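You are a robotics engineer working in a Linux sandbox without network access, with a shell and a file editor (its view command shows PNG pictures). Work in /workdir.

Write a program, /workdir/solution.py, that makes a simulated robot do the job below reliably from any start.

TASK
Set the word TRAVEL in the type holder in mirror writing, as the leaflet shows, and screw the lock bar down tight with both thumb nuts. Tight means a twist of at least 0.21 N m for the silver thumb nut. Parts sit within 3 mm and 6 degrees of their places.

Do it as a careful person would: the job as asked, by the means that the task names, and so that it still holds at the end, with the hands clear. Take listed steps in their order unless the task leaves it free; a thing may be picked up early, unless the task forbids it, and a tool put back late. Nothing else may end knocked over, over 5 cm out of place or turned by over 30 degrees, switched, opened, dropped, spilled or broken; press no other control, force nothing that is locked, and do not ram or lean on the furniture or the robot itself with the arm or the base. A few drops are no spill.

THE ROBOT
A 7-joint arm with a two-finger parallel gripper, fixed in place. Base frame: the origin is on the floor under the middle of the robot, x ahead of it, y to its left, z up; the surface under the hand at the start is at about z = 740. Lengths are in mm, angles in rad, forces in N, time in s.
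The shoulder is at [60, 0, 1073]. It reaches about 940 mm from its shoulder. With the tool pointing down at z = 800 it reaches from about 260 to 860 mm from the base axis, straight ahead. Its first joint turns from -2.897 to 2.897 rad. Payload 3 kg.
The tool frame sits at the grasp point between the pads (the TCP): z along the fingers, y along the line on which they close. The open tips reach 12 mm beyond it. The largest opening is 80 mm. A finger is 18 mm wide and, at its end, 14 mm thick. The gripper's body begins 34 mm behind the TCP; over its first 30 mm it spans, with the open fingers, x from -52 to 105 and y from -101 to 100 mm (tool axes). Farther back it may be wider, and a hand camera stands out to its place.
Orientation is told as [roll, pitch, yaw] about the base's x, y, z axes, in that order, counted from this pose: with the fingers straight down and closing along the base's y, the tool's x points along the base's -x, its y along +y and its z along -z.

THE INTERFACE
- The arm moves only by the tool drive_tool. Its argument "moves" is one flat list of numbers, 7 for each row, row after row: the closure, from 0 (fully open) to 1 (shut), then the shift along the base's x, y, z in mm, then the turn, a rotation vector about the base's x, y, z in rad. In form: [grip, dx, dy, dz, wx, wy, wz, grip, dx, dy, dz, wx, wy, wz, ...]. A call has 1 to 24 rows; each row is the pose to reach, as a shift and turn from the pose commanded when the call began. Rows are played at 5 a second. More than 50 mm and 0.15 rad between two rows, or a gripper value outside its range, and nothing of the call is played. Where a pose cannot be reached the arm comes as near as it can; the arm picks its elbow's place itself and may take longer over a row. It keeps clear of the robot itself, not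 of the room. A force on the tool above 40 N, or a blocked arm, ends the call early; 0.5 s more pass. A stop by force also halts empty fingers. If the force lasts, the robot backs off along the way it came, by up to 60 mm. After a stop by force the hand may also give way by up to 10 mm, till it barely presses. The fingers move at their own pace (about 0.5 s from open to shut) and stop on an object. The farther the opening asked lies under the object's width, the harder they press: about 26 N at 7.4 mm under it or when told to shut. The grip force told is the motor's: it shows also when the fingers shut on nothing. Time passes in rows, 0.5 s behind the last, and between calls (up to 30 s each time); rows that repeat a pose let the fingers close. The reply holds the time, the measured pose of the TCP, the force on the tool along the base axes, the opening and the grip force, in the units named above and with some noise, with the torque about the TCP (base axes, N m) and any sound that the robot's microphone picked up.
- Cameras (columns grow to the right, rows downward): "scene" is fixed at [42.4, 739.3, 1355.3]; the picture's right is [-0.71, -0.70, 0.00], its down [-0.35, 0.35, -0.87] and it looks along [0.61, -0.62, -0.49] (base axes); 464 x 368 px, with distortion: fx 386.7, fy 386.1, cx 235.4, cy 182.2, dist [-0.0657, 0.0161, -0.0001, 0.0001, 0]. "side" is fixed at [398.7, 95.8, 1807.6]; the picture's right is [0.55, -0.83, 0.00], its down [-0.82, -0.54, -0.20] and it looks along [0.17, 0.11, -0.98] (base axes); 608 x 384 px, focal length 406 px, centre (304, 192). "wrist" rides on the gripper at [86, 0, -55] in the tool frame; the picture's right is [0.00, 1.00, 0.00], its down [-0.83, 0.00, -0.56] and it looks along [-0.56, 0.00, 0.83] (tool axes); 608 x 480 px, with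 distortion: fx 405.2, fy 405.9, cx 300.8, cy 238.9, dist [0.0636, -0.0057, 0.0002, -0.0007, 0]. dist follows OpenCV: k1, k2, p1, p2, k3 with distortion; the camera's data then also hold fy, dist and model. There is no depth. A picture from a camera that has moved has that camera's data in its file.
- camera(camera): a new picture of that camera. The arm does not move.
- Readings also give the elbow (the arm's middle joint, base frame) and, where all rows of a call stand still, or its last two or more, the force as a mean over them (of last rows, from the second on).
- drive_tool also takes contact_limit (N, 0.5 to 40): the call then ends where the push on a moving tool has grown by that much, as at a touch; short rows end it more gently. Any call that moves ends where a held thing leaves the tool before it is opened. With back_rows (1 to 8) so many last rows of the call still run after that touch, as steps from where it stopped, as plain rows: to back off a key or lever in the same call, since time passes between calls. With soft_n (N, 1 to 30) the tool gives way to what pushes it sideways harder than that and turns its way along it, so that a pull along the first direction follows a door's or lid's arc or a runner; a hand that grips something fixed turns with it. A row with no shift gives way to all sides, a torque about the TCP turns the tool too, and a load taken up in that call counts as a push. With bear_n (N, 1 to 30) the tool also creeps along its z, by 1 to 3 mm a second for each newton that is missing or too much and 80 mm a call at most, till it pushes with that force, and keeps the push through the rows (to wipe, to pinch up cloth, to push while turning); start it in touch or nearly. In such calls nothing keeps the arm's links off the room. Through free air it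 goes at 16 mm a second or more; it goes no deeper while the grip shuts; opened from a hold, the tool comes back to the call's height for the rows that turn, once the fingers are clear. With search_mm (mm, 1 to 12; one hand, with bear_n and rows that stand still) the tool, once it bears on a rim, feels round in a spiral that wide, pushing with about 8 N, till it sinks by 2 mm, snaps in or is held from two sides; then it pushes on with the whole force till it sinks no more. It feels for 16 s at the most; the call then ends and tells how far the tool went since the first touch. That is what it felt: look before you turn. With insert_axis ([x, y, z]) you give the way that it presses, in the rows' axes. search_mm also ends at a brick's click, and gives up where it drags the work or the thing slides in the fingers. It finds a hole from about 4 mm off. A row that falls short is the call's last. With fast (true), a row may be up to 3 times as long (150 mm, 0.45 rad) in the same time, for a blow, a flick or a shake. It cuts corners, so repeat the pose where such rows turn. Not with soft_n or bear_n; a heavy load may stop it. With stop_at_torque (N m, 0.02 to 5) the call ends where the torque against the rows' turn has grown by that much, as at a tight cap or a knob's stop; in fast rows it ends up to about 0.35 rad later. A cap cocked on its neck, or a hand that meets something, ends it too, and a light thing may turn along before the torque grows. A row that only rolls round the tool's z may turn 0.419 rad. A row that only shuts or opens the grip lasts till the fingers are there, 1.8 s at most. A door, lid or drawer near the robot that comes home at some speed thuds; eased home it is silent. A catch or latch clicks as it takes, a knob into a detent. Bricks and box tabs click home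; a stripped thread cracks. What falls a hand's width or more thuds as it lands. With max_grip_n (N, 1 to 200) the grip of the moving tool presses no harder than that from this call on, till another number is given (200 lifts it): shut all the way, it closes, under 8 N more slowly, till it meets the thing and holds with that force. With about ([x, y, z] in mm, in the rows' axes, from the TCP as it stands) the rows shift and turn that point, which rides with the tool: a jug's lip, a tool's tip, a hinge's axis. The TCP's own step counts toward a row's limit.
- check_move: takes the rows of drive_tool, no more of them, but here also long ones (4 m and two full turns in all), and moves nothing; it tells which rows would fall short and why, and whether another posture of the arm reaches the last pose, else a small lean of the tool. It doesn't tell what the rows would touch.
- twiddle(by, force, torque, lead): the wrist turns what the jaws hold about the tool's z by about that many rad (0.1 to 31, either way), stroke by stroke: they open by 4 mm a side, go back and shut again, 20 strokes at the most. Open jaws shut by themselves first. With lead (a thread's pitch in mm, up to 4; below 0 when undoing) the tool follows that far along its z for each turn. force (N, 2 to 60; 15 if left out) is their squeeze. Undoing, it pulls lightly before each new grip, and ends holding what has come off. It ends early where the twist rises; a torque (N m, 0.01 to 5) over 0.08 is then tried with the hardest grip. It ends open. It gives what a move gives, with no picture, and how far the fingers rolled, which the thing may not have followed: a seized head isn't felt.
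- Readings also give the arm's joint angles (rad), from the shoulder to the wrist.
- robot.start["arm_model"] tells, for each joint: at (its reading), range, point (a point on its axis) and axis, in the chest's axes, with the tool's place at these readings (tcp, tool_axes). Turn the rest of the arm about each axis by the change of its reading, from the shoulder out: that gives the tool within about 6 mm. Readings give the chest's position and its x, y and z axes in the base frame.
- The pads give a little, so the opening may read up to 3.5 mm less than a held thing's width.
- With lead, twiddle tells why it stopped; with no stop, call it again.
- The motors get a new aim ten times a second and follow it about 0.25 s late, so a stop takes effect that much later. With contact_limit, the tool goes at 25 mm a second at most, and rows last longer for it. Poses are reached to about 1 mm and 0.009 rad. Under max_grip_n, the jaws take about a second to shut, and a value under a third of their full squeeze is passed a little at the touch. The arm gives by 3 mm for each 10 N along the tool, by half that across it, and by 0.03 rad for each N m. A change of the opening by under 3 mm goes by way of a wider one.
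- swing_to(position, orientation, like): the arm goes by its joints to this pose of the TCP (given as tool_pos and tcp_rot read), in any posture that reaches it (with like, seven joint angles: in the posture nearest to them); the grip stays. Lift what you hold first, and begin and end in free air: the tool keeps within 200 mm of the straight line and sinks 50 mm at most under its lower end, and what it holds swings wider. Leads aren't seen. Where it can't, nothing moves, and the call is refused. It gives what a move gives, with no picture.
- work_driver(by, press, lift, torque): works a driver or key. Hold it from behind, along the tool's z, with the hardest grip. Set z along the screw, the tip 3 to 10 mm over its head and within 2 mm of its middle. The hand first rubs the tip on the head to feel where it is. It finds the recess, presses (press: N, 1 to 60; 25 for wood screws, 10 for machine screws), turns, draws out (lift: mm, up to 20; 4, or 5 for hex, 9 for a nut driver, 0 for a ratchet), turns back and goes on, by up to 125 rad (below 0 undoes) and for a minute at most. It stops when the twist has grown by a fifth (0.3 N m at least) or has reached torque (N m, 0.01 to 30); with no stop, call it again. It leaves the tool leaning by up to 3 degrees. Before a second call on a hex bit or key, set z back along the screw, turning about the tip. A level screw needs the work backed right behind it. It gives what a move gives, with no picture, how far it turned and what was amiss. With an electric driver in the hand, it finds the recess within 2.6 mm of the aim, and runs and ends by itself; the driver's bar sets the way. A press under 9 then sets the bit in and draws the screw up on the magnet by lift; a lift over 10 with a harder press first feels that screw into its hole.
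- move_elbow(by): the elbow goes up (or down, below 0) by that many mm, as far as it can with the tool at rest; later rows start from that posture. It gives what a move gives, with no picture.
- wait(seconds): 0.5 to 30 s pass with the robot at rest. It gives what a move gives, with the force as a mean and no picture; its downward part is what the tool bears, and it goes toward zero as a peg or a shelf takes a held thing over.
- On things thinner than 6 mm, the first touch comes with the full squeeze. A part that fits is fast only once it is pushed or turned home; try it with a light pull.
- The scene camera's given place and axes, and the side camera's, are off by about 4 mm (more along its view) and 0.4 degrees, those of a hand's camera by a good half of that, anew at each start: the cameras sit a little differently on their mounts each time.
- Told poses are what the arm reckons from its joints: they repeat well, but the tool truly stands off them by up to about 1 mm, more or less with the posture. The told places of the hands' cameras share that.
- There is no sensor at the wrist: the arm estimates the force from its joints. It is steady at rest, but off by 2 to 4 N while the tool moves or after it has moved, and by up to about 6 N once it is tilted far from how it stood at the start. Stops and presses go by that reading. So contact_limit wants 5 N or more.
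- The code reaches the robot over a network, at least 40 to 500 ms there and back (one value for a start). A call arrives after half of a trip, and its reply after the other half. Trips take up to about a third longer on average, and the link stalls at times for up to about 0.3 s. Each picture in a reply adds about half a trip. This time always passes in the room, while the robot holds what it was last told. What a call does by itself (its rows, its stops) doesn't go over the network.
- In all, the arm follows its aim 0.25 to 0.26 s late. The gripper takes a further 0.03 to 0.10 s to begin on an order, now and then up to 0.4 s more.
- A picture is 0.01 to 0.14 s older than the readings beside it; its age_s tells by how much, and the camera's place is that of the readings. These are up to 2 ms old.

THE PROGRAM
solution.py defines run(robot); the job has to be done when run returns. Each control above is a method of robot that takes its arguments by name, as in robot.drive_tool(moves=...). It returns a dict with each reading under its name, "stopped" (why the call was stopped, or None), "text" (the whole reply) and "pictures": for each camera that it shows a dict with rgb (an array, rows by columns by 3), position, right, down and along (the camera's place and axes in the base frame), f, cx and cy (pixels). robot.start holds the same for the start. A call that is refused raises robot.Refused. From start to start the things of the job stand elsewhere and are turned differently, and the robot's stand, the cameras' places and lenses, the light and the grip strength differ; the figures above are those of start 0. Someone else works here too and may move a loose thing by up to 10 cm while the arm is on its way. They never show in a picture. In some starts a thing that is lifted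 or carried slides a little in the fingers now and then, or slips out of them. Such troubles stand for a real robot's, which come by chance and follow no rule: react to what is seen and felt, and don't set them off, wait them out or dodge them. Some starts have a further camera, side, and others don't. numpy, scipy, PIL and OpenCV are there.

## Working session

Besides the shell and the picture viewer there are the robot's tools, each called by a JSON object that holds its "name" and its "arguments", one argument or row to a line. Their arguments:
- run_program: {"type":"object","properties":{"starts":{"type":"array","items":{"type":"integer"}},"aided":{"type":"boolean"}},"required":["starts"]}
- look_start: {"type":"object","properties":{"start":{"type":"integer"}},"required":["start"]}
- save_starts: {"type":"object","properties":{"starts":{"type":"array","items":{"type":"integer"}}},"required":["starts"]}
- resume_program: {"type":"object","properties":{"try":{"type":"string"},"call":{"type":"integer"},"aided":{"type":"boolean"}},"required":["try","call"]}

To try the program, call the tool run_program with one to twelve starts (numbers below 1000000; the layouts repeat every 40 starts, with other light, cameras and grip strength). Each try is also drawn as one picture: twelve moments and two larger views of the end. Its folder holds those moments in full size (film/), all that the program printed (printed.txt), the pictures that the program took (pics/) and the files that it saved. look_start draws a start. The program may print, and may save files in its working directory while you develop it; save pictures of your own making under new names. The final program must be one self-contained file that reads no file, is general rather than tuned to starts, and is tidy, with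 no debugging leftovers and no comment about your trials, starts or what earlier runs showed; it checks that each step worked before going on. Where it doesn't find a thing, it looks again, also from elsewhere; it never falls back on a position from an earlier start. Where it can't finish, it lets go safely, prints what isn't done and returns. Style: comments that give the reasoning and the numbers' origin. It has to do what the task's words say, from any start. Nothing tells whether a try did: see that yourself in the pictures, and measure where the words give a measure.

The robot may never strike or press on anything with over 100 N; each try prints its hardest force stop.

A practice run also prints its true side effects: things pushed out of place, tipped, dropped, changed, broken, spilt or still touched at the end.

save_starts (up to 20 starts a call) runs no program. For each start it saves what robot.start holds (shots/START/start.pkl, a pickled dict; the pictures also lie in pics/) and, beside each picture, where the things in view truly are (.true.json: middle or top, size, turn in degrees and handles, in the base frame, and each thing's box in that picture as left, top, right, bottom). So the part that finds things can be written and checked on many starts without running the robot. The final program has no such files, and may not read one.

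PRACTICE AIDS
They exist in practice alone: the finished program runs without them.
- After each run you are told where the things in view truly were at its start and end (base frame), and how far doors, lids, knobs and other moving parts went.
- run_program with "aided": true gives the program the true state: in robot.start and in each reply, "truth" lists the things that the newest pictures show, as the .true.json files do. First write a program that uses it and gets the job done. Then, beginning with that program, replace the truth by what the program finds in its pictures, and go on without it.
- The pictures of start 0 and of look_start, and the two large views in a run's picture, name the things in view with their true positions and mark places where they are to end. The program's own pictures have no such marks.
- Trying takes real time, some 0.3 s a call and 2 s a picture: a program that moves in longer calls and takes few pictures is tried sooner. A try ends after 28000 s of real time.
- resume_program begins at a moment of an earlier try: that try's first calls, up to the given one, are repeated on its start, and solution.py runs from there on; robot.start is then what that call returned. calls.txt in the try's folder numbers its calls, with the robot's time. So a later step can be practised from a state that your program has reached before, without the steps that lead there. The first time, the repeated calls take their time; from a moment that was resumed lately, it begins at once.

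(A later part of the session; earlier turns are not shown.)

```bash
cd /workdir && wc -l src/*.py && cat src/a_core.py src/b_shapes.py src/c_parts.py
```

```text
  109 src/a_core.py
  117 src/b_shapes.py
  109 src/c_parts.py
  159 src/d_vision.py
  234 src/e_find.py
  300 src/f_bench.py
   91 src/g_arm.py
  185 src/h_plan.py
  119 src/i_scout.py
  188 src/j_job.py
   63 src/t_dev.py
   40 src/t_survey.py
   16 src/t_x1.py
 1730 total
"""Set TRAVEL in the type holder, lay the lock bar on and tighten both thumb nuts.

The program keeps a box model of the bench and fits it to the edges in the hand camera's
pictures. Every part is measured just before it is gripped, again in the fingers and once more
where it was put. A part that cannot go to its place from where it lies (on its side, leaning,
hemmed in) is first set down on a free spot and gripped anew.

Lengths are in mm, angles in rad. Poses are 4 x 4 matrices in the base frame. The frames of
board, holder, bar and types have x to the right and y away as seen from the holder's front,
and their origin in the middle of the underside.
"""
import itertools

import cv2
import numpy as np
from scipy.spatial.transform import Rotation

DEG = np.pi / 180
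X, Y, Z = np.eye(3)


class Trouble(Exception):
    """A step did not go as planned; the caller looks again and tries anew."""


class Missing(Trouble):
    """A thing was not found, even after looking everywhere."""


# ---------------------------------------------------------------- poses

def turn(vector):
    return cv2.Rodrigues(np.asarray(vector, float))[0]


def turn_vector(matrix):
    return Rotation.from_matrix(matrix).as_rotvec()


def pose(rotation=None, position=(0, 0, 0)):
    T = np.eye(4)
    if rotation is not None:
        T[:3, :3] = rotation
    T[:3, 3] = position
    return T


def inverse(T):
    return pose(T[:3, :3].T, -T[:3, 3] @ T[:3, :3])


def apply(T, points):
    return np.asarray(points, float) @ T[:3, :3].T + T[:3, 3]


def local(T, points):
    return (np.asarray(points, float) - T[:3, 3]) @ T[:3, :3]


def shifted(T, by):
    return pose(T[:3, :3], T[:3, 3] + by)


def nudged(T, step):
    """T after a shift (step[:3]) and a turn (step[3:]), both in its own axes."""
    return T @ pose(turn(step[3:]), step[:3])


def offset(A, B):
    """The step that nudges A into B."""
    D = inverse(A) @ B
    return np.r_[D[:3, 3], turn_vector(D[:3, :3])]


def apart(A, B):
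    """Distance and angle between two poses."""
    step = offset(A, B)
    return norm(step[:3]), norm(step[3:])


def heading(T):
    return np.arctan2(T[1, 0], T[0, 0])


def tilt(T):
    return np.arccos(np.clip(T[2, 2], -1, 1))


def norm(v):
    return np.linalg.norm(v, axis=-1)


def unit(v):
    return v / np.maximum(norm(v), 1e-9)[..., None]


def wrapped(angle, around=0.0):
    return (angle - around + np.pi) % (2 * np.pi) - np.pi + around


def swing(a, b):
    """Rotation vector of the shortest turn from direction a to direction b."""
    axis = np.cross(a, b)
    return unit(axis) * np.arctan2(norm(axis), a @ b)


def grid(xs, ys, z):
    """Points on a level plane, as rows of y by columns of x."""
    return np.stack(np.broadcast_arrays(np.asarray(xs)[None], np.asarray(ys)[:, None], z), -1)


# ---------------------------------------------------------------- shapes

def box(xs, ys, zs):
    """A box as (pose of its middle, half sizes); one number stands for the span from -it to it."""
    low, high = np.array([(-s, s) if np.isscalar(s) else s for s in (xs, ys, zs)], float).T
    return pose(None, (low + high) / 2), abs(high - low) / 2


def placed(T, boxes, grow=0.0):
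    return [(T @ middle, half + grow) for middle, half in boxes]


def distance_to(boxes, points):
    """Distance from each point to the nearest box, below zero inside one."""
    nearest = np.full(points.shape[:-1], np.inf)
    for middle, half in boxes:
        out = abs(local(middle, points)) - half
        nearest = np.minimum(nearest, norm(np.maximum(out, 0)) + np.minimum(out.max(-1), 0))
    return nearest


def hidden(boxes, points, eye):
    """Which points have a box between them and the eye."""
    result = np.zeros(points.shape[:-1], bool)
    for middle, half in boxes:
        start = local(middle, eye)
        ray = local(middle, points) - start + 1e-9
        a, b = (-half - start) / ray, (half - start) / ray
        enter, leave = np.minimum(a, b).max(-1), np.maximum(a, b).min(-1)
        result |= (enter < leave) & (enter < 1) & (leave > 0)
    return result


def stacked(boxes):
    return tuple(np.array(column) for column in zip(*boxes))


def clearances(frames, halves, obstacles, enough=15.0):
    """For each row of boxes, the gap to the nearest obstacle, by the separating axis test."""
    halves = np.broadcast_to(halves, frames.shape[:2] + (3,))
    middles, radii = frames[..., :3, 3].copy(), norm(halves)
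    gaps = np.full(frames.shape[:2], enough)
    for middle, half in obstacles:
        near = (distance_to([(middle, half)], middles) - radii < enough) & (gaps.min(1, keepdims=True) > 0)
        seen = inverse(middle) @ frames[near]
        own = seen[:, :3, :3].transpose(0, 2, 1)
        crossed = unit(np.cross(own[:, :, None], np.eye(3)).reshape(-1, 9, 3))
        axes = np.concatenate([own, np.broadcast_to(np.eye(3), own.shape), crossed], 1)
        along = abs(axes @ seen[:, :3])
        split = along[..., 3] - (along[..., :3] * halves[near][:, None]).sum(2) - abs(axes) @ half
        gaps[near] = np.minimum(gaps[near], split.max(1))
    return gaps.min(1)


def room(poses, boxes, obstacles, enough=15.0):
    """The clearance of one set of boxes at each of many poses."""
    frames, halves = stacked(boxes)
    return clearances(np.reshape(poses, (-1, 1, 4, 4)) @ frames, halves, obstacles, enough)


def skin(boxes, spacing):
    """Points spread over the surfaces of boxes, corners and edges included."""
    clouds = []
    for middle, half in boxes:
        ticks = [np.linspace(-1, 1, int(2 * h / spacing) + 2) for h in half]
        points = np.array(list(itertools.product(*ticks)))
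        clouds.append(apply(middle, points[abs(points).max(1) == 1] * half))
    return np.concatenate(clouds)


def rectangle(half_x, half_y, x=0.0):
    return np.array([(-1, -1), (1, -1), (1, 1), (-1, 1)]) * (half_x, half_y) + (x, 0)


def polygon(radius, sides, x=0.0):
    angles = (np.arange(sides) + 0.5) * 2 * np.pi / sides
    return radius * np.c_[np.cos(angles), np.sin(angles)] + (x, 0)


def rim(outline, z, up=1):
    """Edges round a level face, as (end, end, normal, normal, seen only in outline)."""
    corners = np.c_[outline, np.full(len(outline), z)]
    return [(a, b, up * Z, unit(np.cross(b - a, Z)), False)
            for a, b in zip(corners, np.roll(corners, -1, 0))]


def hole(outline, z, up=1):
    return [(a, b, face, face, False) for a, b, face, _, _ in rim(outline, z, up)]


def uprights(outline, low, high, rounded=False):
    sides = rim(outline, low)
    return [(after[0], after[0] + (high - low) * Z, before[3], after[3], rounded)
            for before, after in zip(sides[-1:] + sides[:-1], sides)]


def prism(outline, low, high, rounded=False):
    return rim(outline, low, -1) + uprights(outline, low, high, rounded) + rim(outline, high)


class Shape:
    """Boxes that a thing fills, boxes that surely hide what is behind, and points on its edges."""

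    def __init__(self, boxes, edges, spacing, opaque=None, symmetry=1):
        self.boxes = boxes
        self.twins = [pose(turn(2 * np.pi * k / symmetry * Z)) for k in range(symmetry)]
        self.opaque = boxes if opaque is None else opaque
        rows = []
        for a, b, first, second, rounded in edges:
            count = max(1, round(norm(b - a) / spacing))
            rows += [(a + (b - a) * (k + 1) / (count + 1), unit(b - a), first, second, rounded)
                     for k in range(count)]
        self.points, self.tangents, self.first, self.second, self.rounded = map(np.array, zip(*rows))
        self.skin = skin(boxes, 6)
        self.middle = (self.skin.min(0) + self.skin.max(0)) / 2


# ---------------------------------------------------------------- the things, as measured in close pictures

WORD = "TRAVEL"  # the leaflet sets it in this order, from the right pocket to the left one
BENCH_Z = 740.0  # from the task; the true height is taken from the holder once that is seen
BOARD_THICKNESS = 10.0
BOARD_HALF = np.array([340.0, 140.0])
POCKET_PITCH, POCKET_FLOOR, HOLDER_TOP = 24.5, 14.0, 29.2
STUD_X, STUD_TOP = 100.0, 52.0
FOOT_TOP, TYPE_HEIGHT = 15.2, 38.0
BAR_THICKNESS, NUT_HEIGHT = 6.0, 14.0

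BAR_RESTS = [box((75 * s, 85 * s), (50, 90), (0, 12)) for s in (-1, 1)]  # two blocks fixed to the board
HOLDER = Shape(
    [box(120, 35, (0, POCKET_FLOOR)), box(115, 21, (0, HOLDER_TOP))]
    + [box((x - 3, x + 3), 3, (0, STUD_TOP)) for x in (-STUD_X, STUD_X)],
    rim(rectangle(115, 21), HOLDER_TOP)
    + [e for k in range(6) for e in hole(rectangle(10.4, 10.4, (k - 2.5) * POCKET_PITCH), HOLDER_TOP)]
    + [e for x in (-STUD_X, STUD_X) for e in uprights(polygon(3, 24, x), 31, 50, True)],
    spacing=3.0, opaque=[box(115, 21, (0, HOLDER_TOP))])
TYPE = Shape(
    [box(9.75, 9.75, (0, FOOT_TOP)), box(8.65, 7.85, (FOOT_TOP, TYPE_HEIGHT))],
    prism(rectangle(9.75, 9.75), 0, FOOT_TOP) + uprights(rectangle(8.65, 7.85), 17, TYPE_HEIGHT)
    + rim(rectangle(8.65, 7.85), TYPE_HEIGHT),
    spacing=1.4)
BAR = Shape(
    [box(115, (8.55 * s, 17 * s), (0, BAR_THICKNESS)) for s in (-1, 1)]
    + [box((73.4 * s, 115 * s), 8.55, (0, BAR_THICKNESS)) for s in (-1, 1)],
    prism(rectangle(115, 17), 0, BAR_THICKNESS) + hole(rectangle(73.4, 8.55), BAR_THICKNESS)
    + [e for x in (-STUD_X, STUD_X) for e in hole(polygon(3.3, 24, x), BAR_THICKNESS)],
    spacing=2.5, opaque=[box(115, 17, (0, BAR_THICKNESS))], symmetry=2)
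# Six slabs from flat to flat make up the twelve-sided head; the boss is below it.
NUT = Shape(
    [b for k in range(6) for b in placed(pose(turn(30 * DEG * k * Z)), [box(13.52, 3.62, (4, NUT_HEIGHT))])]
    + [box(5.5, 5.5, (0, 4))],
    prism(polygon(14, 12), 4, NUT_HEIGHT, True) + hole(polygon(3.15, 16), NUT_HEIGHT)
    + rim(polygon(7.5, 24), 0, -1) + uprights(polygon(7.5, 24), 0, 4, True) + hole(polygon(3.15, 16), 0, -1),
    spacing=1.4, symmetry=12)

# The A3 sheet leans back at 63 degrees. Its frame has x along its foot and y up the sheet.
LEAFLET_LEAN = pose(turn(63 * DEG * X))
LEAFLET_HALF, LEAFLET_LENGTH, LEAFLET_COLUMN = 210.0, 297.0, 101.0

# The letters as they show on the types' faces, 0.6 mm to a character. F and K are spares.
GLYPH_NAMES, GLYPH_STEP = "TRAVELFK", 0.6
GLYPH_ART = """
   ...............   |        ...........  |         ...         |   ...       ....... |
 .++++++++++++++++.  |     ..+++++++++++.. |        .+++.        | .++++.     .++++++. |
 .+#++++####+++++++. |    .++#+++++####+.  |       .+###+.       |  .+#+.     .+####+. |
 .++....+###+. ..++. |    +###+.  .+###.   |       .#####.       |   +++       +####.  |
 .++   .+###+   .++. |   .+##+.   .+###.   |       +###+++.      |   .++.     .+###+   |
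 ...   .+###+    ..  |   .###+.   .+###.   |      .+###+++.      |    ++.     .####.   |
  .    .+###+        |   .###+.   .+###.   |      .###+..+.      |    .++.   .+###+.   |
       .+###+        |   .+##+.   .+###.   |     .+###+ .++.     |    .++.   .+###.    |
       .+###+        |    +###+.  .+###.   |     .+###. .++.     |     +++  .+###+.    |
       .+###+        |    .+###++++####.   |     +###+.  .++     |     .++. .+###.     |
       .+###+        |     .+###+++####.   |    .+###+....++.    |      ++..+###+.     |
       .+###+        |     .+###+..+###.   |    .#####++++#+.    |      .++.+###+      |
       .+###+        |     .###+. .+###.   |   .+###+++++++++.   |      .+++###+.      |
       .+###+        |    .+###.  .+###.   |   .+###.     .++.   |       ++####+.      |
       .+###+        |   .+###+.  .+###.   |   +###+.      .++   |       .+###+.       |
       .+###+.       |   +####.   .+###.   |  .+###+       .++.  |        +###+.       |
      ..+###+..      | ..+###+   ..+###+.  |  .####+.      .+++. |        .###+        |
     ..++###++..     |..+###+.   .++##++.. | .+####+.     .++#+. |        .+#+.        |
     .....+....      | ......    ........  | ........      ..... |         .+.         |
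     .............   |            ......   |    .............    |  .....     ........ |
   .++++++++++++++.  |          .++++++++. |   .+++++++++++++.   | ..++++.   .+++++++. |
   .+++++++++###+..  |          ..+####+.  |   .++....++###++.   |  ..+#+.    .+####+. |
   .++.    .+###+.   |            .+###.   |   .+.    .+###+.    |    .+++     .###+.  |
   .+.      +###+    |            .+###.   |   .+.     .###+.    |     .+++.   .###+.  |
    ..      +###+    |            .+###.   |   ..      +###+     |      .+++.  .###+.  |
      ..    +###+.   |            .+###.   |           +###+.    |        +++. .###+.  |
      ...  .+###+.   |            .+###.   |     ...   +###+.    |        .+#+..###+.  |
     .+++...+###+.   |            .+###.   |     .+.. .+###+     |       .+###++###+.  |
     .+#++++####+.   |            .+###.   |     .+++++####+     |       .#########+.  |
     .+++...+###+.   |            .+###.   |     .+++++####+     |      .+###+++###+.  |
      ...  .+###+.   |            .+###.   |     .++...+###+     |     .+###+...###+.  |
       .   .+###+.   |            .+##+.   |     ...  .+###+     |    .+####+  .###+.  |
   ..      .+###+.   |   ...      .+##+.   |          .+###+     |    .####+.  .###+.  |
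  .+.      .+###+.   |   .+.      .+##+.   |          .+###+     |   .+###+.   .###+.  |
  .++.     .+###+.   |   .++.     .+###.   |          .+###+     |  .+###+.    .###+.  |
  .+++......+###+.   |   .+++.....+####+.  |         ..####+.    |..+####.   ..+####.. |
  .++#++++++####++.  |   .+++++++++####++. |        .++####++.   |.++###+.   .++####++ |
   ................  |    ...............  |        ......+..    | ......    ......... |
"""
GLYPH_CELLS = np.array([[[" .+#".index(c) for c in cell] for cell in line.split("|")[:4]]
                        for line in GLYPH_ART.strip("\n").split("\n")], np.float32)
GLYPHS = {name: np.pad(np.split(GLYPH_CELLS, 2)[k // 4][:, k % 4], 1) for k, name in enumerate(GLYPH_NAMES)}

DOWN = np.diag([-1.0, 1.0, -1.0])  # the tool's axes at roll = pitch = yaw = 0


def fingers(opening):
    """The fingers in the tool's frame: the pad, the slanting part and the root of each."""
    steps = [(9, 0, 14, (-6, 12)), (9.5, 0.5, 19, (-14, -6)), (10, 6, 26, (-34, -14))]
    return [box(half, (side * (opening / 2 + inner), side * (opening / 2 + outer)), zs)
            for side in (-1, 1) for half, inner, outer, zs in steps]


# Body, rear box, camera, its stalk and the wrist, measured in the scene camera, with 2.5 mm to spare.
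HAND_BODY = placed(np.eye(4), [box((-25, 22), 102, (-110, -34)), box((-55, -25), 17, (-83, -46)),
                               (pose(turn(-34 * DEG * Y), (94, 0, -66)), np.array([13, 14, 13])),
                               box((22, 85), 6, (-100, -68)), box(25, 102, (-155, -110)),
                               box(50, 50, (-290, -110))], 2.5)


def hand(opening):
    return fingers(opening) + HAND_BODY
```

```bash
cd /workdir && cat src/d_vision.py src/e_find.py
```

```text
# ---------------------------------------------------------------- pictures

def sample(image, pixels):
    flat = np.ascontiguousarray(pixels, np.float32).reshape(-1, 2)
    count = len(flat)
    # OpenCV takes at most 32767 rows or columns, so the points are laid out in rows of 1024.
    rows = np.pad(flat, ((0, 1024 - count % 1024), (0, 0))).reshape(-1, 1024, 2)
    values = cv2.remap(image, rows, None, cv2.INTER_LINEAR, borderMode=cv2.BORDER_REPLICATE)
    return values.reshape((-1,) + image.shape[2:])[:count].reshape(pixels.shape[:-1] + image.shape[2:])


def ramp(value, low, high):
    return np.clip((value - low) / (high - low), 0, 1)


def told_pose(picture):
    axes = np.array([picture["right"], picture["down"], picture["along"]]).T
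    return pose(Rotation.from_matrix(axes).as_matrix(), picture["position"])


class View:
    """A picture with its camera, its colour maps and the fingers that stand in it."""

    def __init__(self, picture, correction=np.eye(4), fingers=()):
        self.told = told_pose(picture)
        self.camera = self.told @ correction
        self.fingers = list(fingers)
        self.focal = np.array([picture["f"], picture.get("fy", picture["f"])])
        self.centre = np.array([picture["cx"], picture["cy"]])
        self.lens = np.array(picture.get("dist", np.zeros(5)), float)
        self.rgb = cv2.GaussianBlur(np.asarray(picture["rgb"], np.float32), (0, 0), 0.7)
        self.size = np.array(self.rgb.shape[1::-1])
        self.grey = self.rgb.mean(2)
        # Log ratios of the channels hardly change in the hand's shadow. Board and bench are
        # equally yellow and fill most of a picture, so the median gives the colour cast.
        r, g, b = np.moveaxis(np.log(self.rgb + 4), 2, 0)
        cast = np.clip(np.median((r + g) / 2 - b), -0.25, 0.3)
        self.redness = r - g
        # Brass reads 1.0 to 1.6 on this scale, wood and the types' faces up to 0.5.
        self.brass = ramp(np.minimum(r, g) - b - cast, 0.45, 0.75).astype(np.float32)
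        self.glare = self.rgb[..., :2].min(2) > 240

    @property
    def eye(self):
        return self.camera[:3, 3]

    def project(self, points, camera=None):
        seen = local(self.camera if camera is None else camera, points)
        x, y = np.moveaxis(seen[..., :2] / np.maximum(seen[..., 2:], 1), -1, 0)
        k1, k2, p1, p2, k3 = self.lens
        r2 = np.minimum(x * x + y * y, 1.5)  # the lens model folds back far outside the picture
        bend = 1 + r2 * (k1 + r2 * (k2 + r2 * k3))
        bent = np.stack([x * bend + 2 * p1 * x * y + p2 * (r2 + 2 * x * x),
                         y * bend + 2 * p2 * x * y + p1 * (r2 + 2 * y * y)], -1)
        return np.where(seen[..., 2:] > 1, bent * self.focal + self.centre, -1e3).clip(-1e4, 1e4)

    def rays(self, pixels):
        flat = (np.reshape(pixels, (-1, 1, 2)) - self.centre) / self.focal
        straight = cv2.undistortPoints(flat, np.eye(3), self.lens)[:, 0]
        return unit(np.c_[straight, np.ones(len(straight))]) @ self.camera[:3, :3].T

    def on_level(self, pixels, z):
        rays = self.rays(pixels)
        return self.eye + rays * ((z - self.eye[2]) / np.minimum(rays[:, 2:], -1e-3))

    def scale(self, point):
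        """Pixels per mm at a point."""
        return self.focal[0] / max(local(self.camera, point)[2], 1)

    def shows(self, points, blockers=(), margin=4):
        pixels = self.project(points)
        inside = ((pixels > margin) & (pixels < self.size - 1 - margin)).all(-1)
        return inside & ~hidden(self.fingers + list(blockers), points, self.eye)


def match_edges(shape, T, view, blockers, reach):
    """Pair a shape's visible edge points with the nearest strong colour step across them.

    Gives the points, the pixels found, the edges' normals in the picture and weights from 0 to 1.
    """
    eye = local(T, view.eye)
    sight = unit(eye - shape.points)
    first, second = (sight * shape.first).sum(1) > 0.03, (sight * shape.second).sum(1) > 0.03
    keep = np.where(shape.rounded, first ^ second, first | second)
    keep &= ~hidden(placed(np.eye(4), shape.opaque, -0.05), shape.points, eye)
    keep &= view.shows(apply(T, shape.points), blockers)
    points = shape.points[keep]
    pixels = view.project(apply(T, points))
    along = unit(view.project(apply(T, points + 0.5 * shape.tangents[keep])) - pixels)
    normals = along[:, ::-1] * (1, -1)

    steps = np.arange(-reach - 1, reach + 1.1, 0.5)
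    line = pixels[:, None] + steps[:, None] * normals[:, None]
    colours = sum(sample(view.rgb, line + k * along[:, None]) for k in (-1.5, 0, 1.5)) / 3
    slope = colours[:, 2:] - colours[:, :-2]
    # A change of hue counts threefold: shadows and the board's grid only change the brightness.
    strength = norm(3 * slope - 2 * slope.mean(2, keepdims=True))
    left, middle, right = strength[:, :-2], strength[:, 1:-1], strength[:, 2:]
    peak = (middle >= left) & (middle > right)
    where = steps[2:-2] + peak * 0.25 * (right - left) / np.maximum(2 * middle - left - right, 1e-6)
    contrast = middle / (colours[:, 2:-2].mean(2) + 40)
    merit = peak * np.sqrt(np.minimum(contrast, 0.4)) * np.exp(-(where / reach) ** 2)
    best = np.arange(len(points)), merit.argmax(1)
    weights = peak[best] * ramp(contrast[best], 0.03, 0.12)
    return points, pixels + where[best][:, None] * normals, normals, weights


def misses(match, T, view, camera=None):
    points, found, normals, _ = match
    return ((view.project(apply(T, points), camera) - found) * normals).sum(1)


def robust_step(errors, weights, priors, count, spread):
    """Gauss-Newton on pixel errors, with Cauchy weights against wrong pairs."""
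    step = np.zeros(count)
    for _ in range(2):
        both = np.r_[errors(step), priors(step)]
        slopes = np.array([np.r_[errors(step + d), priors(step + d)] - both
                           for d in 1e-4 * np.eye(count)]).T / 1e-4
        trust = np.ones(len(both))
        trust[:len(weights)] = weights / (1 + (both[:len(weights)] / spread) ** 2)
        step -= np.linalg.solve(slopes.T * trust @ slopes, slopes.T * trust @ both)
    return step


def drift(shape, A, B, axes=np.eye(3)):
    """How a shape's middle shifts and how it turns from pose A to pose B, in the given axes."""
    shift = apply(B, shape.middle) - apply(A, shape.middle)
    return np.r_[shift @ axes, turn_vector(B[:3, :3] @ A[:3, :3].T) @ axes]


FREE = np.array([20, 20, 20, 0.5, 0.5, 0.5])
LEVEL = np.array([20, 20, 0.3, 0.001, 0.001, 0.5])  # resting flat at a known height


def fit(shape, T, views, blockers=(), slack=FREE, prior=None, axes=np.eye(3), reaches=(6, 4, 2.5, 1.5)):
    """Pull a pose onto the edges in the views. Gives it with the share of edges that agree.

    slack tells how far the pose may shift along and turn about the axes, away from the prior.
    """
    prior = T if prior is None else prior

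    def strayed(step):
        return drift(shape, prior, nudged(T, step), axes) / slack

    for reach in reaches:
        pairs = [(match_edges(shape, T, view, blockers, reach), view) for view in views]
        weights = np.concatenate([match[3] for match, _ in pairs])
        if len(weights) < 12:
            return T, 0.0

        def errors(step):
            moved = nudged(T, step)
            return np.concatenate([misses(match, moved, view) for match, view in pairs])

        T = nudged(T, robust_step(errors, weights, strayed, 6, reach / 3))
    return T, float(np.mean(weights * ramp(-abs(errors(np.zeros(6))), -1.6, -0.4)))


# ---------------------------------------------------------------- finding things

def find_board(views, z):
    """The green board's pose from a top view of its level, or None."""
    step = 4.0
    xs, ys = np.arange(-300, 1200, step), np.arange(-1100, 1100, step)
    points = grid(xs, ys, z)
    green = np.zeros(points.shape[:2], bool)
    for view in views:
        # The board's redness is about -0.35; bench and walls stay above -0.15 in any light.
        green |= view.shows(points) & (sample(view.redness, view.project(points)) < -0.19)
    mask = cv2.morphologyEx(green.astype(np.uint8), cv2.MORPH_CLOSE, np.ones((3, 3)))
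    mask = cv2.morphologyEx(mask, cv2.MORPH_OPEN, np.ones((5, 5)))
    for contour in cv2.findContours(mask, cv2.RETR_EXTERNAL, cv2.CHAIN_APPROX_SIMPLE)[0]:
        (column, row), size, angle = cv2.minAreaRect(contour)
        if abs(np.sort(size)[::-1] * step - 2 * BOARD_HALF).max() < 60:
            middle = np.array([xs[0] + column * step, ys[0] + row * step, z])
            axes = turn((angle + 90 * (size[0] < size[1])) * DEG * Z)
            return pose(axes if axes[:, 1] @ middle > 0 else axes @ turn(np.pi * Z), middle)
    return None


def find_holder(view, near, span):
    """The holder within span of a pose, found by its row of dark pockets, or None."""
    x, y = np.meshgrid(np.arange(-90.0, 91), np.arange(-19.0, 20))
    pockets = (abs(x % POCKET_PITCH - POCKET_PITCH / 2) < 10.4) & (abs(x) < 3 * POCKET_PITCH) & (abs(y) < 10.4)
    template = cv2.GaussianBlur(1 - pockets.astype(np.float32), (0, 0), 1)
    patch = grid(np.arange(-90 - span, 91 + span), np.arange(-19 - span, 20 + span), HOLDER_TOP)
    found = []
    for angle in np.arange(-6, 7, 1.5) * DEG:
        frame = near @ pose(turn(angle * Z))
        top = np.log(sample(view.grey, view.project(apply(frame, patch))) + 10)
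        _, score, _, (column, row) = cv2.minMaxLoc(cv2.matchTemplate(top, template, cv2.TM_CCOEFF_NORMED))
        found.append((score, frame @ pose(None, (column - span, row - span, 0))))
    T, agreement = fit(HOLDER, max(found, key=lambda f: f[0])[1], [view], reaches=(6, 4, 4, 2.5, 1.5, 1.5))
    if agreement < 0.8:
        return None
    # The red stripe marks the front.
    front, back = sample(view.redness, view.project(apply(T, grid(range(-60, 61, 10), (-29, 29), POCKET_FLOOR))))
    return T @ pose(turn(np.pi * Z)) if back.mean() > front.mean() + 0.3 else T


def calibrate(views, holders):
    """The hand camera's error on its mount, and the holder's pose, from views from several sides.

    Only the right correction puts the holder in the same place in all of them. Each view
    gets a little play of its own for the arm's error in that posture.
    """
    matches = [match_edges(HOLDER, T, view, (), 1.5) for view, T in zip(views, holders)]
    weights = np.concatenate([match[3] / (1 + (misses(match, T, view) / 0.7) ** 2)
                              for match, view, T in zip(matches, views, holders)])
    level = pose(turn(heading(holders[0]) * Z), holders[0][:3, 3])
    slack = np.r_[3, 3, 6, [0.006] * 3, 20, 20, 20, 0.002, 0.002, 0.1, ([0.3] * 3 + [0.002] * 3) * len(views)]

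    def errors(step):
        holder = nudged(level, step[6:12])
        return np.concatenate([misses(match, holder, view, nudged(view.told, step[:6] + own))
                               for match, view, own in zip(matches, views, step[12:].reshape(-1, 6))])

    step = robust_step(errors, weights, lambda step: step / slack, len(slack), np.inf)
    return nudged(np.eye(4), step[:6]), nudged(level, step[6:12] * (1, 1, 1, 0, 0, 1))


def find_leaflet(views, board):
    """The leaflet's frame, or None: first the line of its foot, then the rules between its panels."""
    ridges = []
    for view in views:
        around = cv2.morphologyEx(view.grey, cv2.MORPH_CLOSE, np.ones((9, 9)))
        ridges.append(np.minimum(1 - view.grey / np.maximum(around, 1), 0.2).astype(np.float32))

    def darkness(points):
        seen = np.array([view.shows(points) for view in views])
        values = np.array([sample(ridge, view.project(points)) for view, ridge in zip(views, ridges)])
        return (values * seen).sum(0) / np.maximum(seen.sum(0), 1)

    frames = [board @ pose(turn(angle * Z), (0, y, -BOARD_THICKNESS)) @ LEAFLET_LEAN
              for y in np.arange(150, 215, 1.5) for angle in np.arange(-6, 6.1, 0.4) * DEG]
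    foot = grid(range(-280, 281, 10), (2, 11), 0).reshape(-1, 3)  # the sheet's edge and the lowest rule
    frame = frames[darkness(np.array([apply(T, foot) for T in frames])).mean(1).argmax()]
    xs = np.arange(-450.0, 451)
    rules = np.median(darkness(apply(frame, grid(xs, range(14, 42, 3), 0))), 0)
    rules = np.lib.stride_tricks.sliding_window_view(np.pad(rules, 2), 5).max(1)
    edge = darkness(apply(frame, grid(xs, (1, 2, 3), 0))).max(0)
    shifts = np.arange(-240, 241)
    ruled = np.array([np.interp(s + LEAFLET_COLUMN * np.arange(-2, 3), xs, rules).mean() for s in shifts])
    edged = np.array([edge[abs(xs - s) < LEAFLET_HALF].mean() for s in shifts])
    best = (ruled + edged).argmax()
    return frame @ pose(None, (shifts[best], 0, 0)) if min(ruled[best], edged[best]) > 0.05 else None


def silhouette(view, boxes, grow=0.0):
    mask = np.zeros(view.grey.shape, np.uint8)
    corners = np.array(list(itertools.product((-1, 1), repeat=3)))
    for middle, half in boxes:
        # Long boxes are drawn in pieces, since their ends may lie behind the camera.
        pieces = int(np.ceil(half[0] / 20))
        for x in (2 * np.arange(pieces) + 1 - pieces) * half[0] / pieces:
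            points = apply(middle, corners * (half / (pieces, 1, 1) + grow) + x * X)
            if local(view.camera, points)[:, 2].min() > 10:
                cv2.fillConvexPoly(mask, cv2.convexHull(view.project(points).round().astype(np.int32)), 1)
    return mask > 0


def type_facets():
    """Patches of a type's surface: middles, normals times areas, and 1 for brass or below 0 for the face."""
    middles, areas, signs = [], [], []
    for (middle, half), inner in zip(TYPE.boxes, (1, -1)):
        for axis, side in itertools.product(range(3), (-1, 1)):
            if (axis, side) != (2, inner):
                for spot in itertools.product((-0.75, 0, 0.75), repeat=2):
                    middles.append(apply(middle, np.insert(np.array(spot, float), axis, side) * half))
                    areas.append(np.eye(3)[axis] * side * half.prod() / half[axis])
                    signs.append(-0.4 if (axis, side) == (2, 1) else 1.0)
    return np.array(middles), np.array(areas), np.array(signs)


FACETS, FACET_AREAS, FACET_SIGNS = type_facets()


def brass_cover(poses, views, maps):
    """For each pose of a type, how much brass it explains (maps run from -1 to 1), and the most it could."""
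    axes, origins = poses[:, :3, :3], poses[:, :3, 3]
    points = np.einsum("nij,kj->nki", axes, FACETS) + origins[:, None]
    cover, most = 0.0, 0.0
    for view, image in zip(views, maps):
        sight = unit(np.einsum("nji,nj->ni", axes, view.eye - origins) - TYPE.middle)
        shown = np.maximum(sight @ FACET_AREAS.T, 0) * FACET_SIGNS
        cover += (shown * sample(image, view.project(points))).sum(1)
        most += abs(shown).sum(1)
    return cover, most


def about_middle(shape, T, rotation):
    """T turned about the shape's middle, in its own axes."""
    return T @ pose(rotation, shape.middle - rotation @ shape.middle)


def guess_type(views, maps, spot, levels):
    """Likely poses of a type near a spot, from hill climbing on the brass that they explain."""
    random = np.random.default_rng(0)

    def build(axes, middles):
        poses = np.tile(np.eye(4), (len(axes), 1, 1))
        poses[:, :3, :3], poses[:, :3, 3] = axes, middles - axes @ TYPE.middle
        return poses

    count, kept, tries = 3000, 40, 16
    lean = random.choice(np.array([0, 0, 0, 30, 60, 93, 93, 93, 93, 120, 180]) * DEG, count)
    spin = random.integers(0, 2, count) * 90 * DEG
    axes = Rotation.from_euler("ZYZ", np.c_[random.uniform(0, 2 * np.pi, count), lean, spin]).as_matrix()
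    heights = random.choice(levels, count) + 19 * abs(np.cos(lean)) + 9 * np.sin(lean)
    middles = np.c_[spot[:2] + random.normal(0, 8, (count, 2)), heights]
    soft = [cv2.GaussianBlur(image, (0, 0), 1.2 * view.scale(spot)) for view, image in zip(views, maps)]
    best = np.argsort(-brass_cover(build(axes, middles), views, soft)[0])
    # Upright poses show less brass than lying ones, so they get places of their own in the field.
    best = np.r_[best[lean[best] == 0][:kept // 5], best[lean[best] > 0][:kept - kept // 5]]
    axes, middles, upright = axes[best], middles[best], lean[best] == 0
    for spread in (3, 2, 1.5, 1, 0.7):
        steps = random.normal(0, spread, (kept, tries, 6)) * (1, 1, 0.3, 0.03, 0.03, 0.08)
        steps[:, 0] = 0
        steps[upright, :, 2:5] = 0
        new_axes = Rotation.from_rotvec(steps[..., 3:].reshape(-1, 3)).as_matrix() @ axes.repeat(tries, 0)
        new_middles = (middles[:, None] + steps[..., :3]).reshape(-1, 3)
        scores = brass_cover(build(new_axes, new_middles), views, soft)[0].reshape(kept, tries)
        best = np.arange(kept) * tries + scores.argmax(1)
        axes, middles = new_axes[best], new_middles[best]
    chosen = []
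    for k in np.argsort(-scores.max(1)):
        rivals = [j for j in chosen if upright[j] == upright[k]]
        if len(rivals) < (2 if upright[k] else 5) and all(
                norm(middles[k] - middles[j]) > 4 or axes[k, :, 2] @ axes[j, :, 2] < 0.95 for j in rivals):
            chosen.append(k)
    return list(build(axes[chosen], middles[chosen]))


def read_letter(T, views, blockers=()):
    """A type's letter or None, its pose with y toward the letter's top, and the pixels per mm on its face."""
    face = apply(T, TYPE_HEIGHT * Z)
    ticks = np.arange(-25, 25.1) * GLYPH_STEP / 2
    corners = apply(T, grid((-6, 6), (-6, 6), TYPE_HEIGHT + 0.5))

    def sharpness(view):
        return view.scale(face) * (unit(view.eye - face) @ T[:3, 2]) * view.shows(corners, blockers).all()

    view = max(views, key=sharpness)
    if sharpness(view) < 0.8:
        return None, T, 0.0
    patch = sample(view.grey, view.project(apply(T, grid(ticks, -ticks, TYPE_HEIGHT))))
    scores = []
    for name, glyph in GLYPHS.items():
        template = cv2.GaussianBlur(cv2.resize(glyph, None, fx=2, fy=2), (0, 0), 2.2 / sharpness(view))
        scores += [(cv2.matchTemplate(np.rot90(patch, -quarter).copy(), template, cv2.TM_CCOEFF_NORMED).max(),
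                    name, quarter) for quarter in range(4)]
    (second, _, _), (best, name, quarter) = sorted(scores)[-2:]
    if best < 0.8 or best - second < 0.04:
        return None, T, 0.0
    return name, T @ pose(turn(90 * DEG * quarter * Z)), sharpness(view)


def nut_holes(view, z):
    """Pixels that look like a nut's hole, clearest first: a dark dot with even, bare metal all round."""
    found = []
    shade = np.log(view.grey + 10)
    dots = cv2.morphologyEx(shade, cv2.MORPH_BLACKHAT, np.ones((35, 35)))
    ring = polygon(1, 20)
    for depth in (0.2, 0.5):
        _, _, stats, centres = cv2.connectedComponentsWithStats((dots > depth).astype(np.uint8))
        for pixel, area in zip(centres[1:], stats[1:, cv2.CC_STAT_AREA]):
            if not 6 < area < 1200:
                continue
            scale = view.scale(view.on_level(pixel, z)[0])
            around = pixel + ring * 5.5 * scale
            metal, redness = sample(shade, around), sample(view.redness, around)
            clearness = np.percentile(metal, 10) - sample(shade, pixel) - 2 * metal.std()
            if (6 < area / scale ** 2 < 70 and clearness > 0.15 and -0.2 < np.median(redness) < 0.2
                    and sample(view.brass, around).mean() < 0.1
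                    and all(norm(pixel - other) > 5 for _, other in found)):
                found.append((clearness, pixel))
    return [pixel for _, pixel in sorted(found, key=lambda f: -f[0])]


def guess_nut(view, pixel, levels):
    """Poses of a nut whose hole shows at a pixel: flat, upside down, or leaning any way."""
    poses = []
    leans = [(0, 0)] + [(lean, way) for lean in (22, 47, 90) for way in range(0, 360, 30)]
    for level, (lean, way) in itertools.product(levels, leans):
        axes = turn(way * DEG * Z) @ turn(lean * DEG * Y)
        mouth = view.on_level(pixel, level + NUT_HEIGHT + 2.5 * (0 < lean < 90))[0]
        if axes[:, 2] @ unit(view.eye - mouth) > 0.2 and (lean == 0 or level == min(levels)):
            T = pose(axes, mouth - NUT_HEIGHT * axes[:, 2])
            poses += [T] + [about_middle(NUT, T, turn(np.pi * X))] * (lean in (0, 90))
    return poses
```

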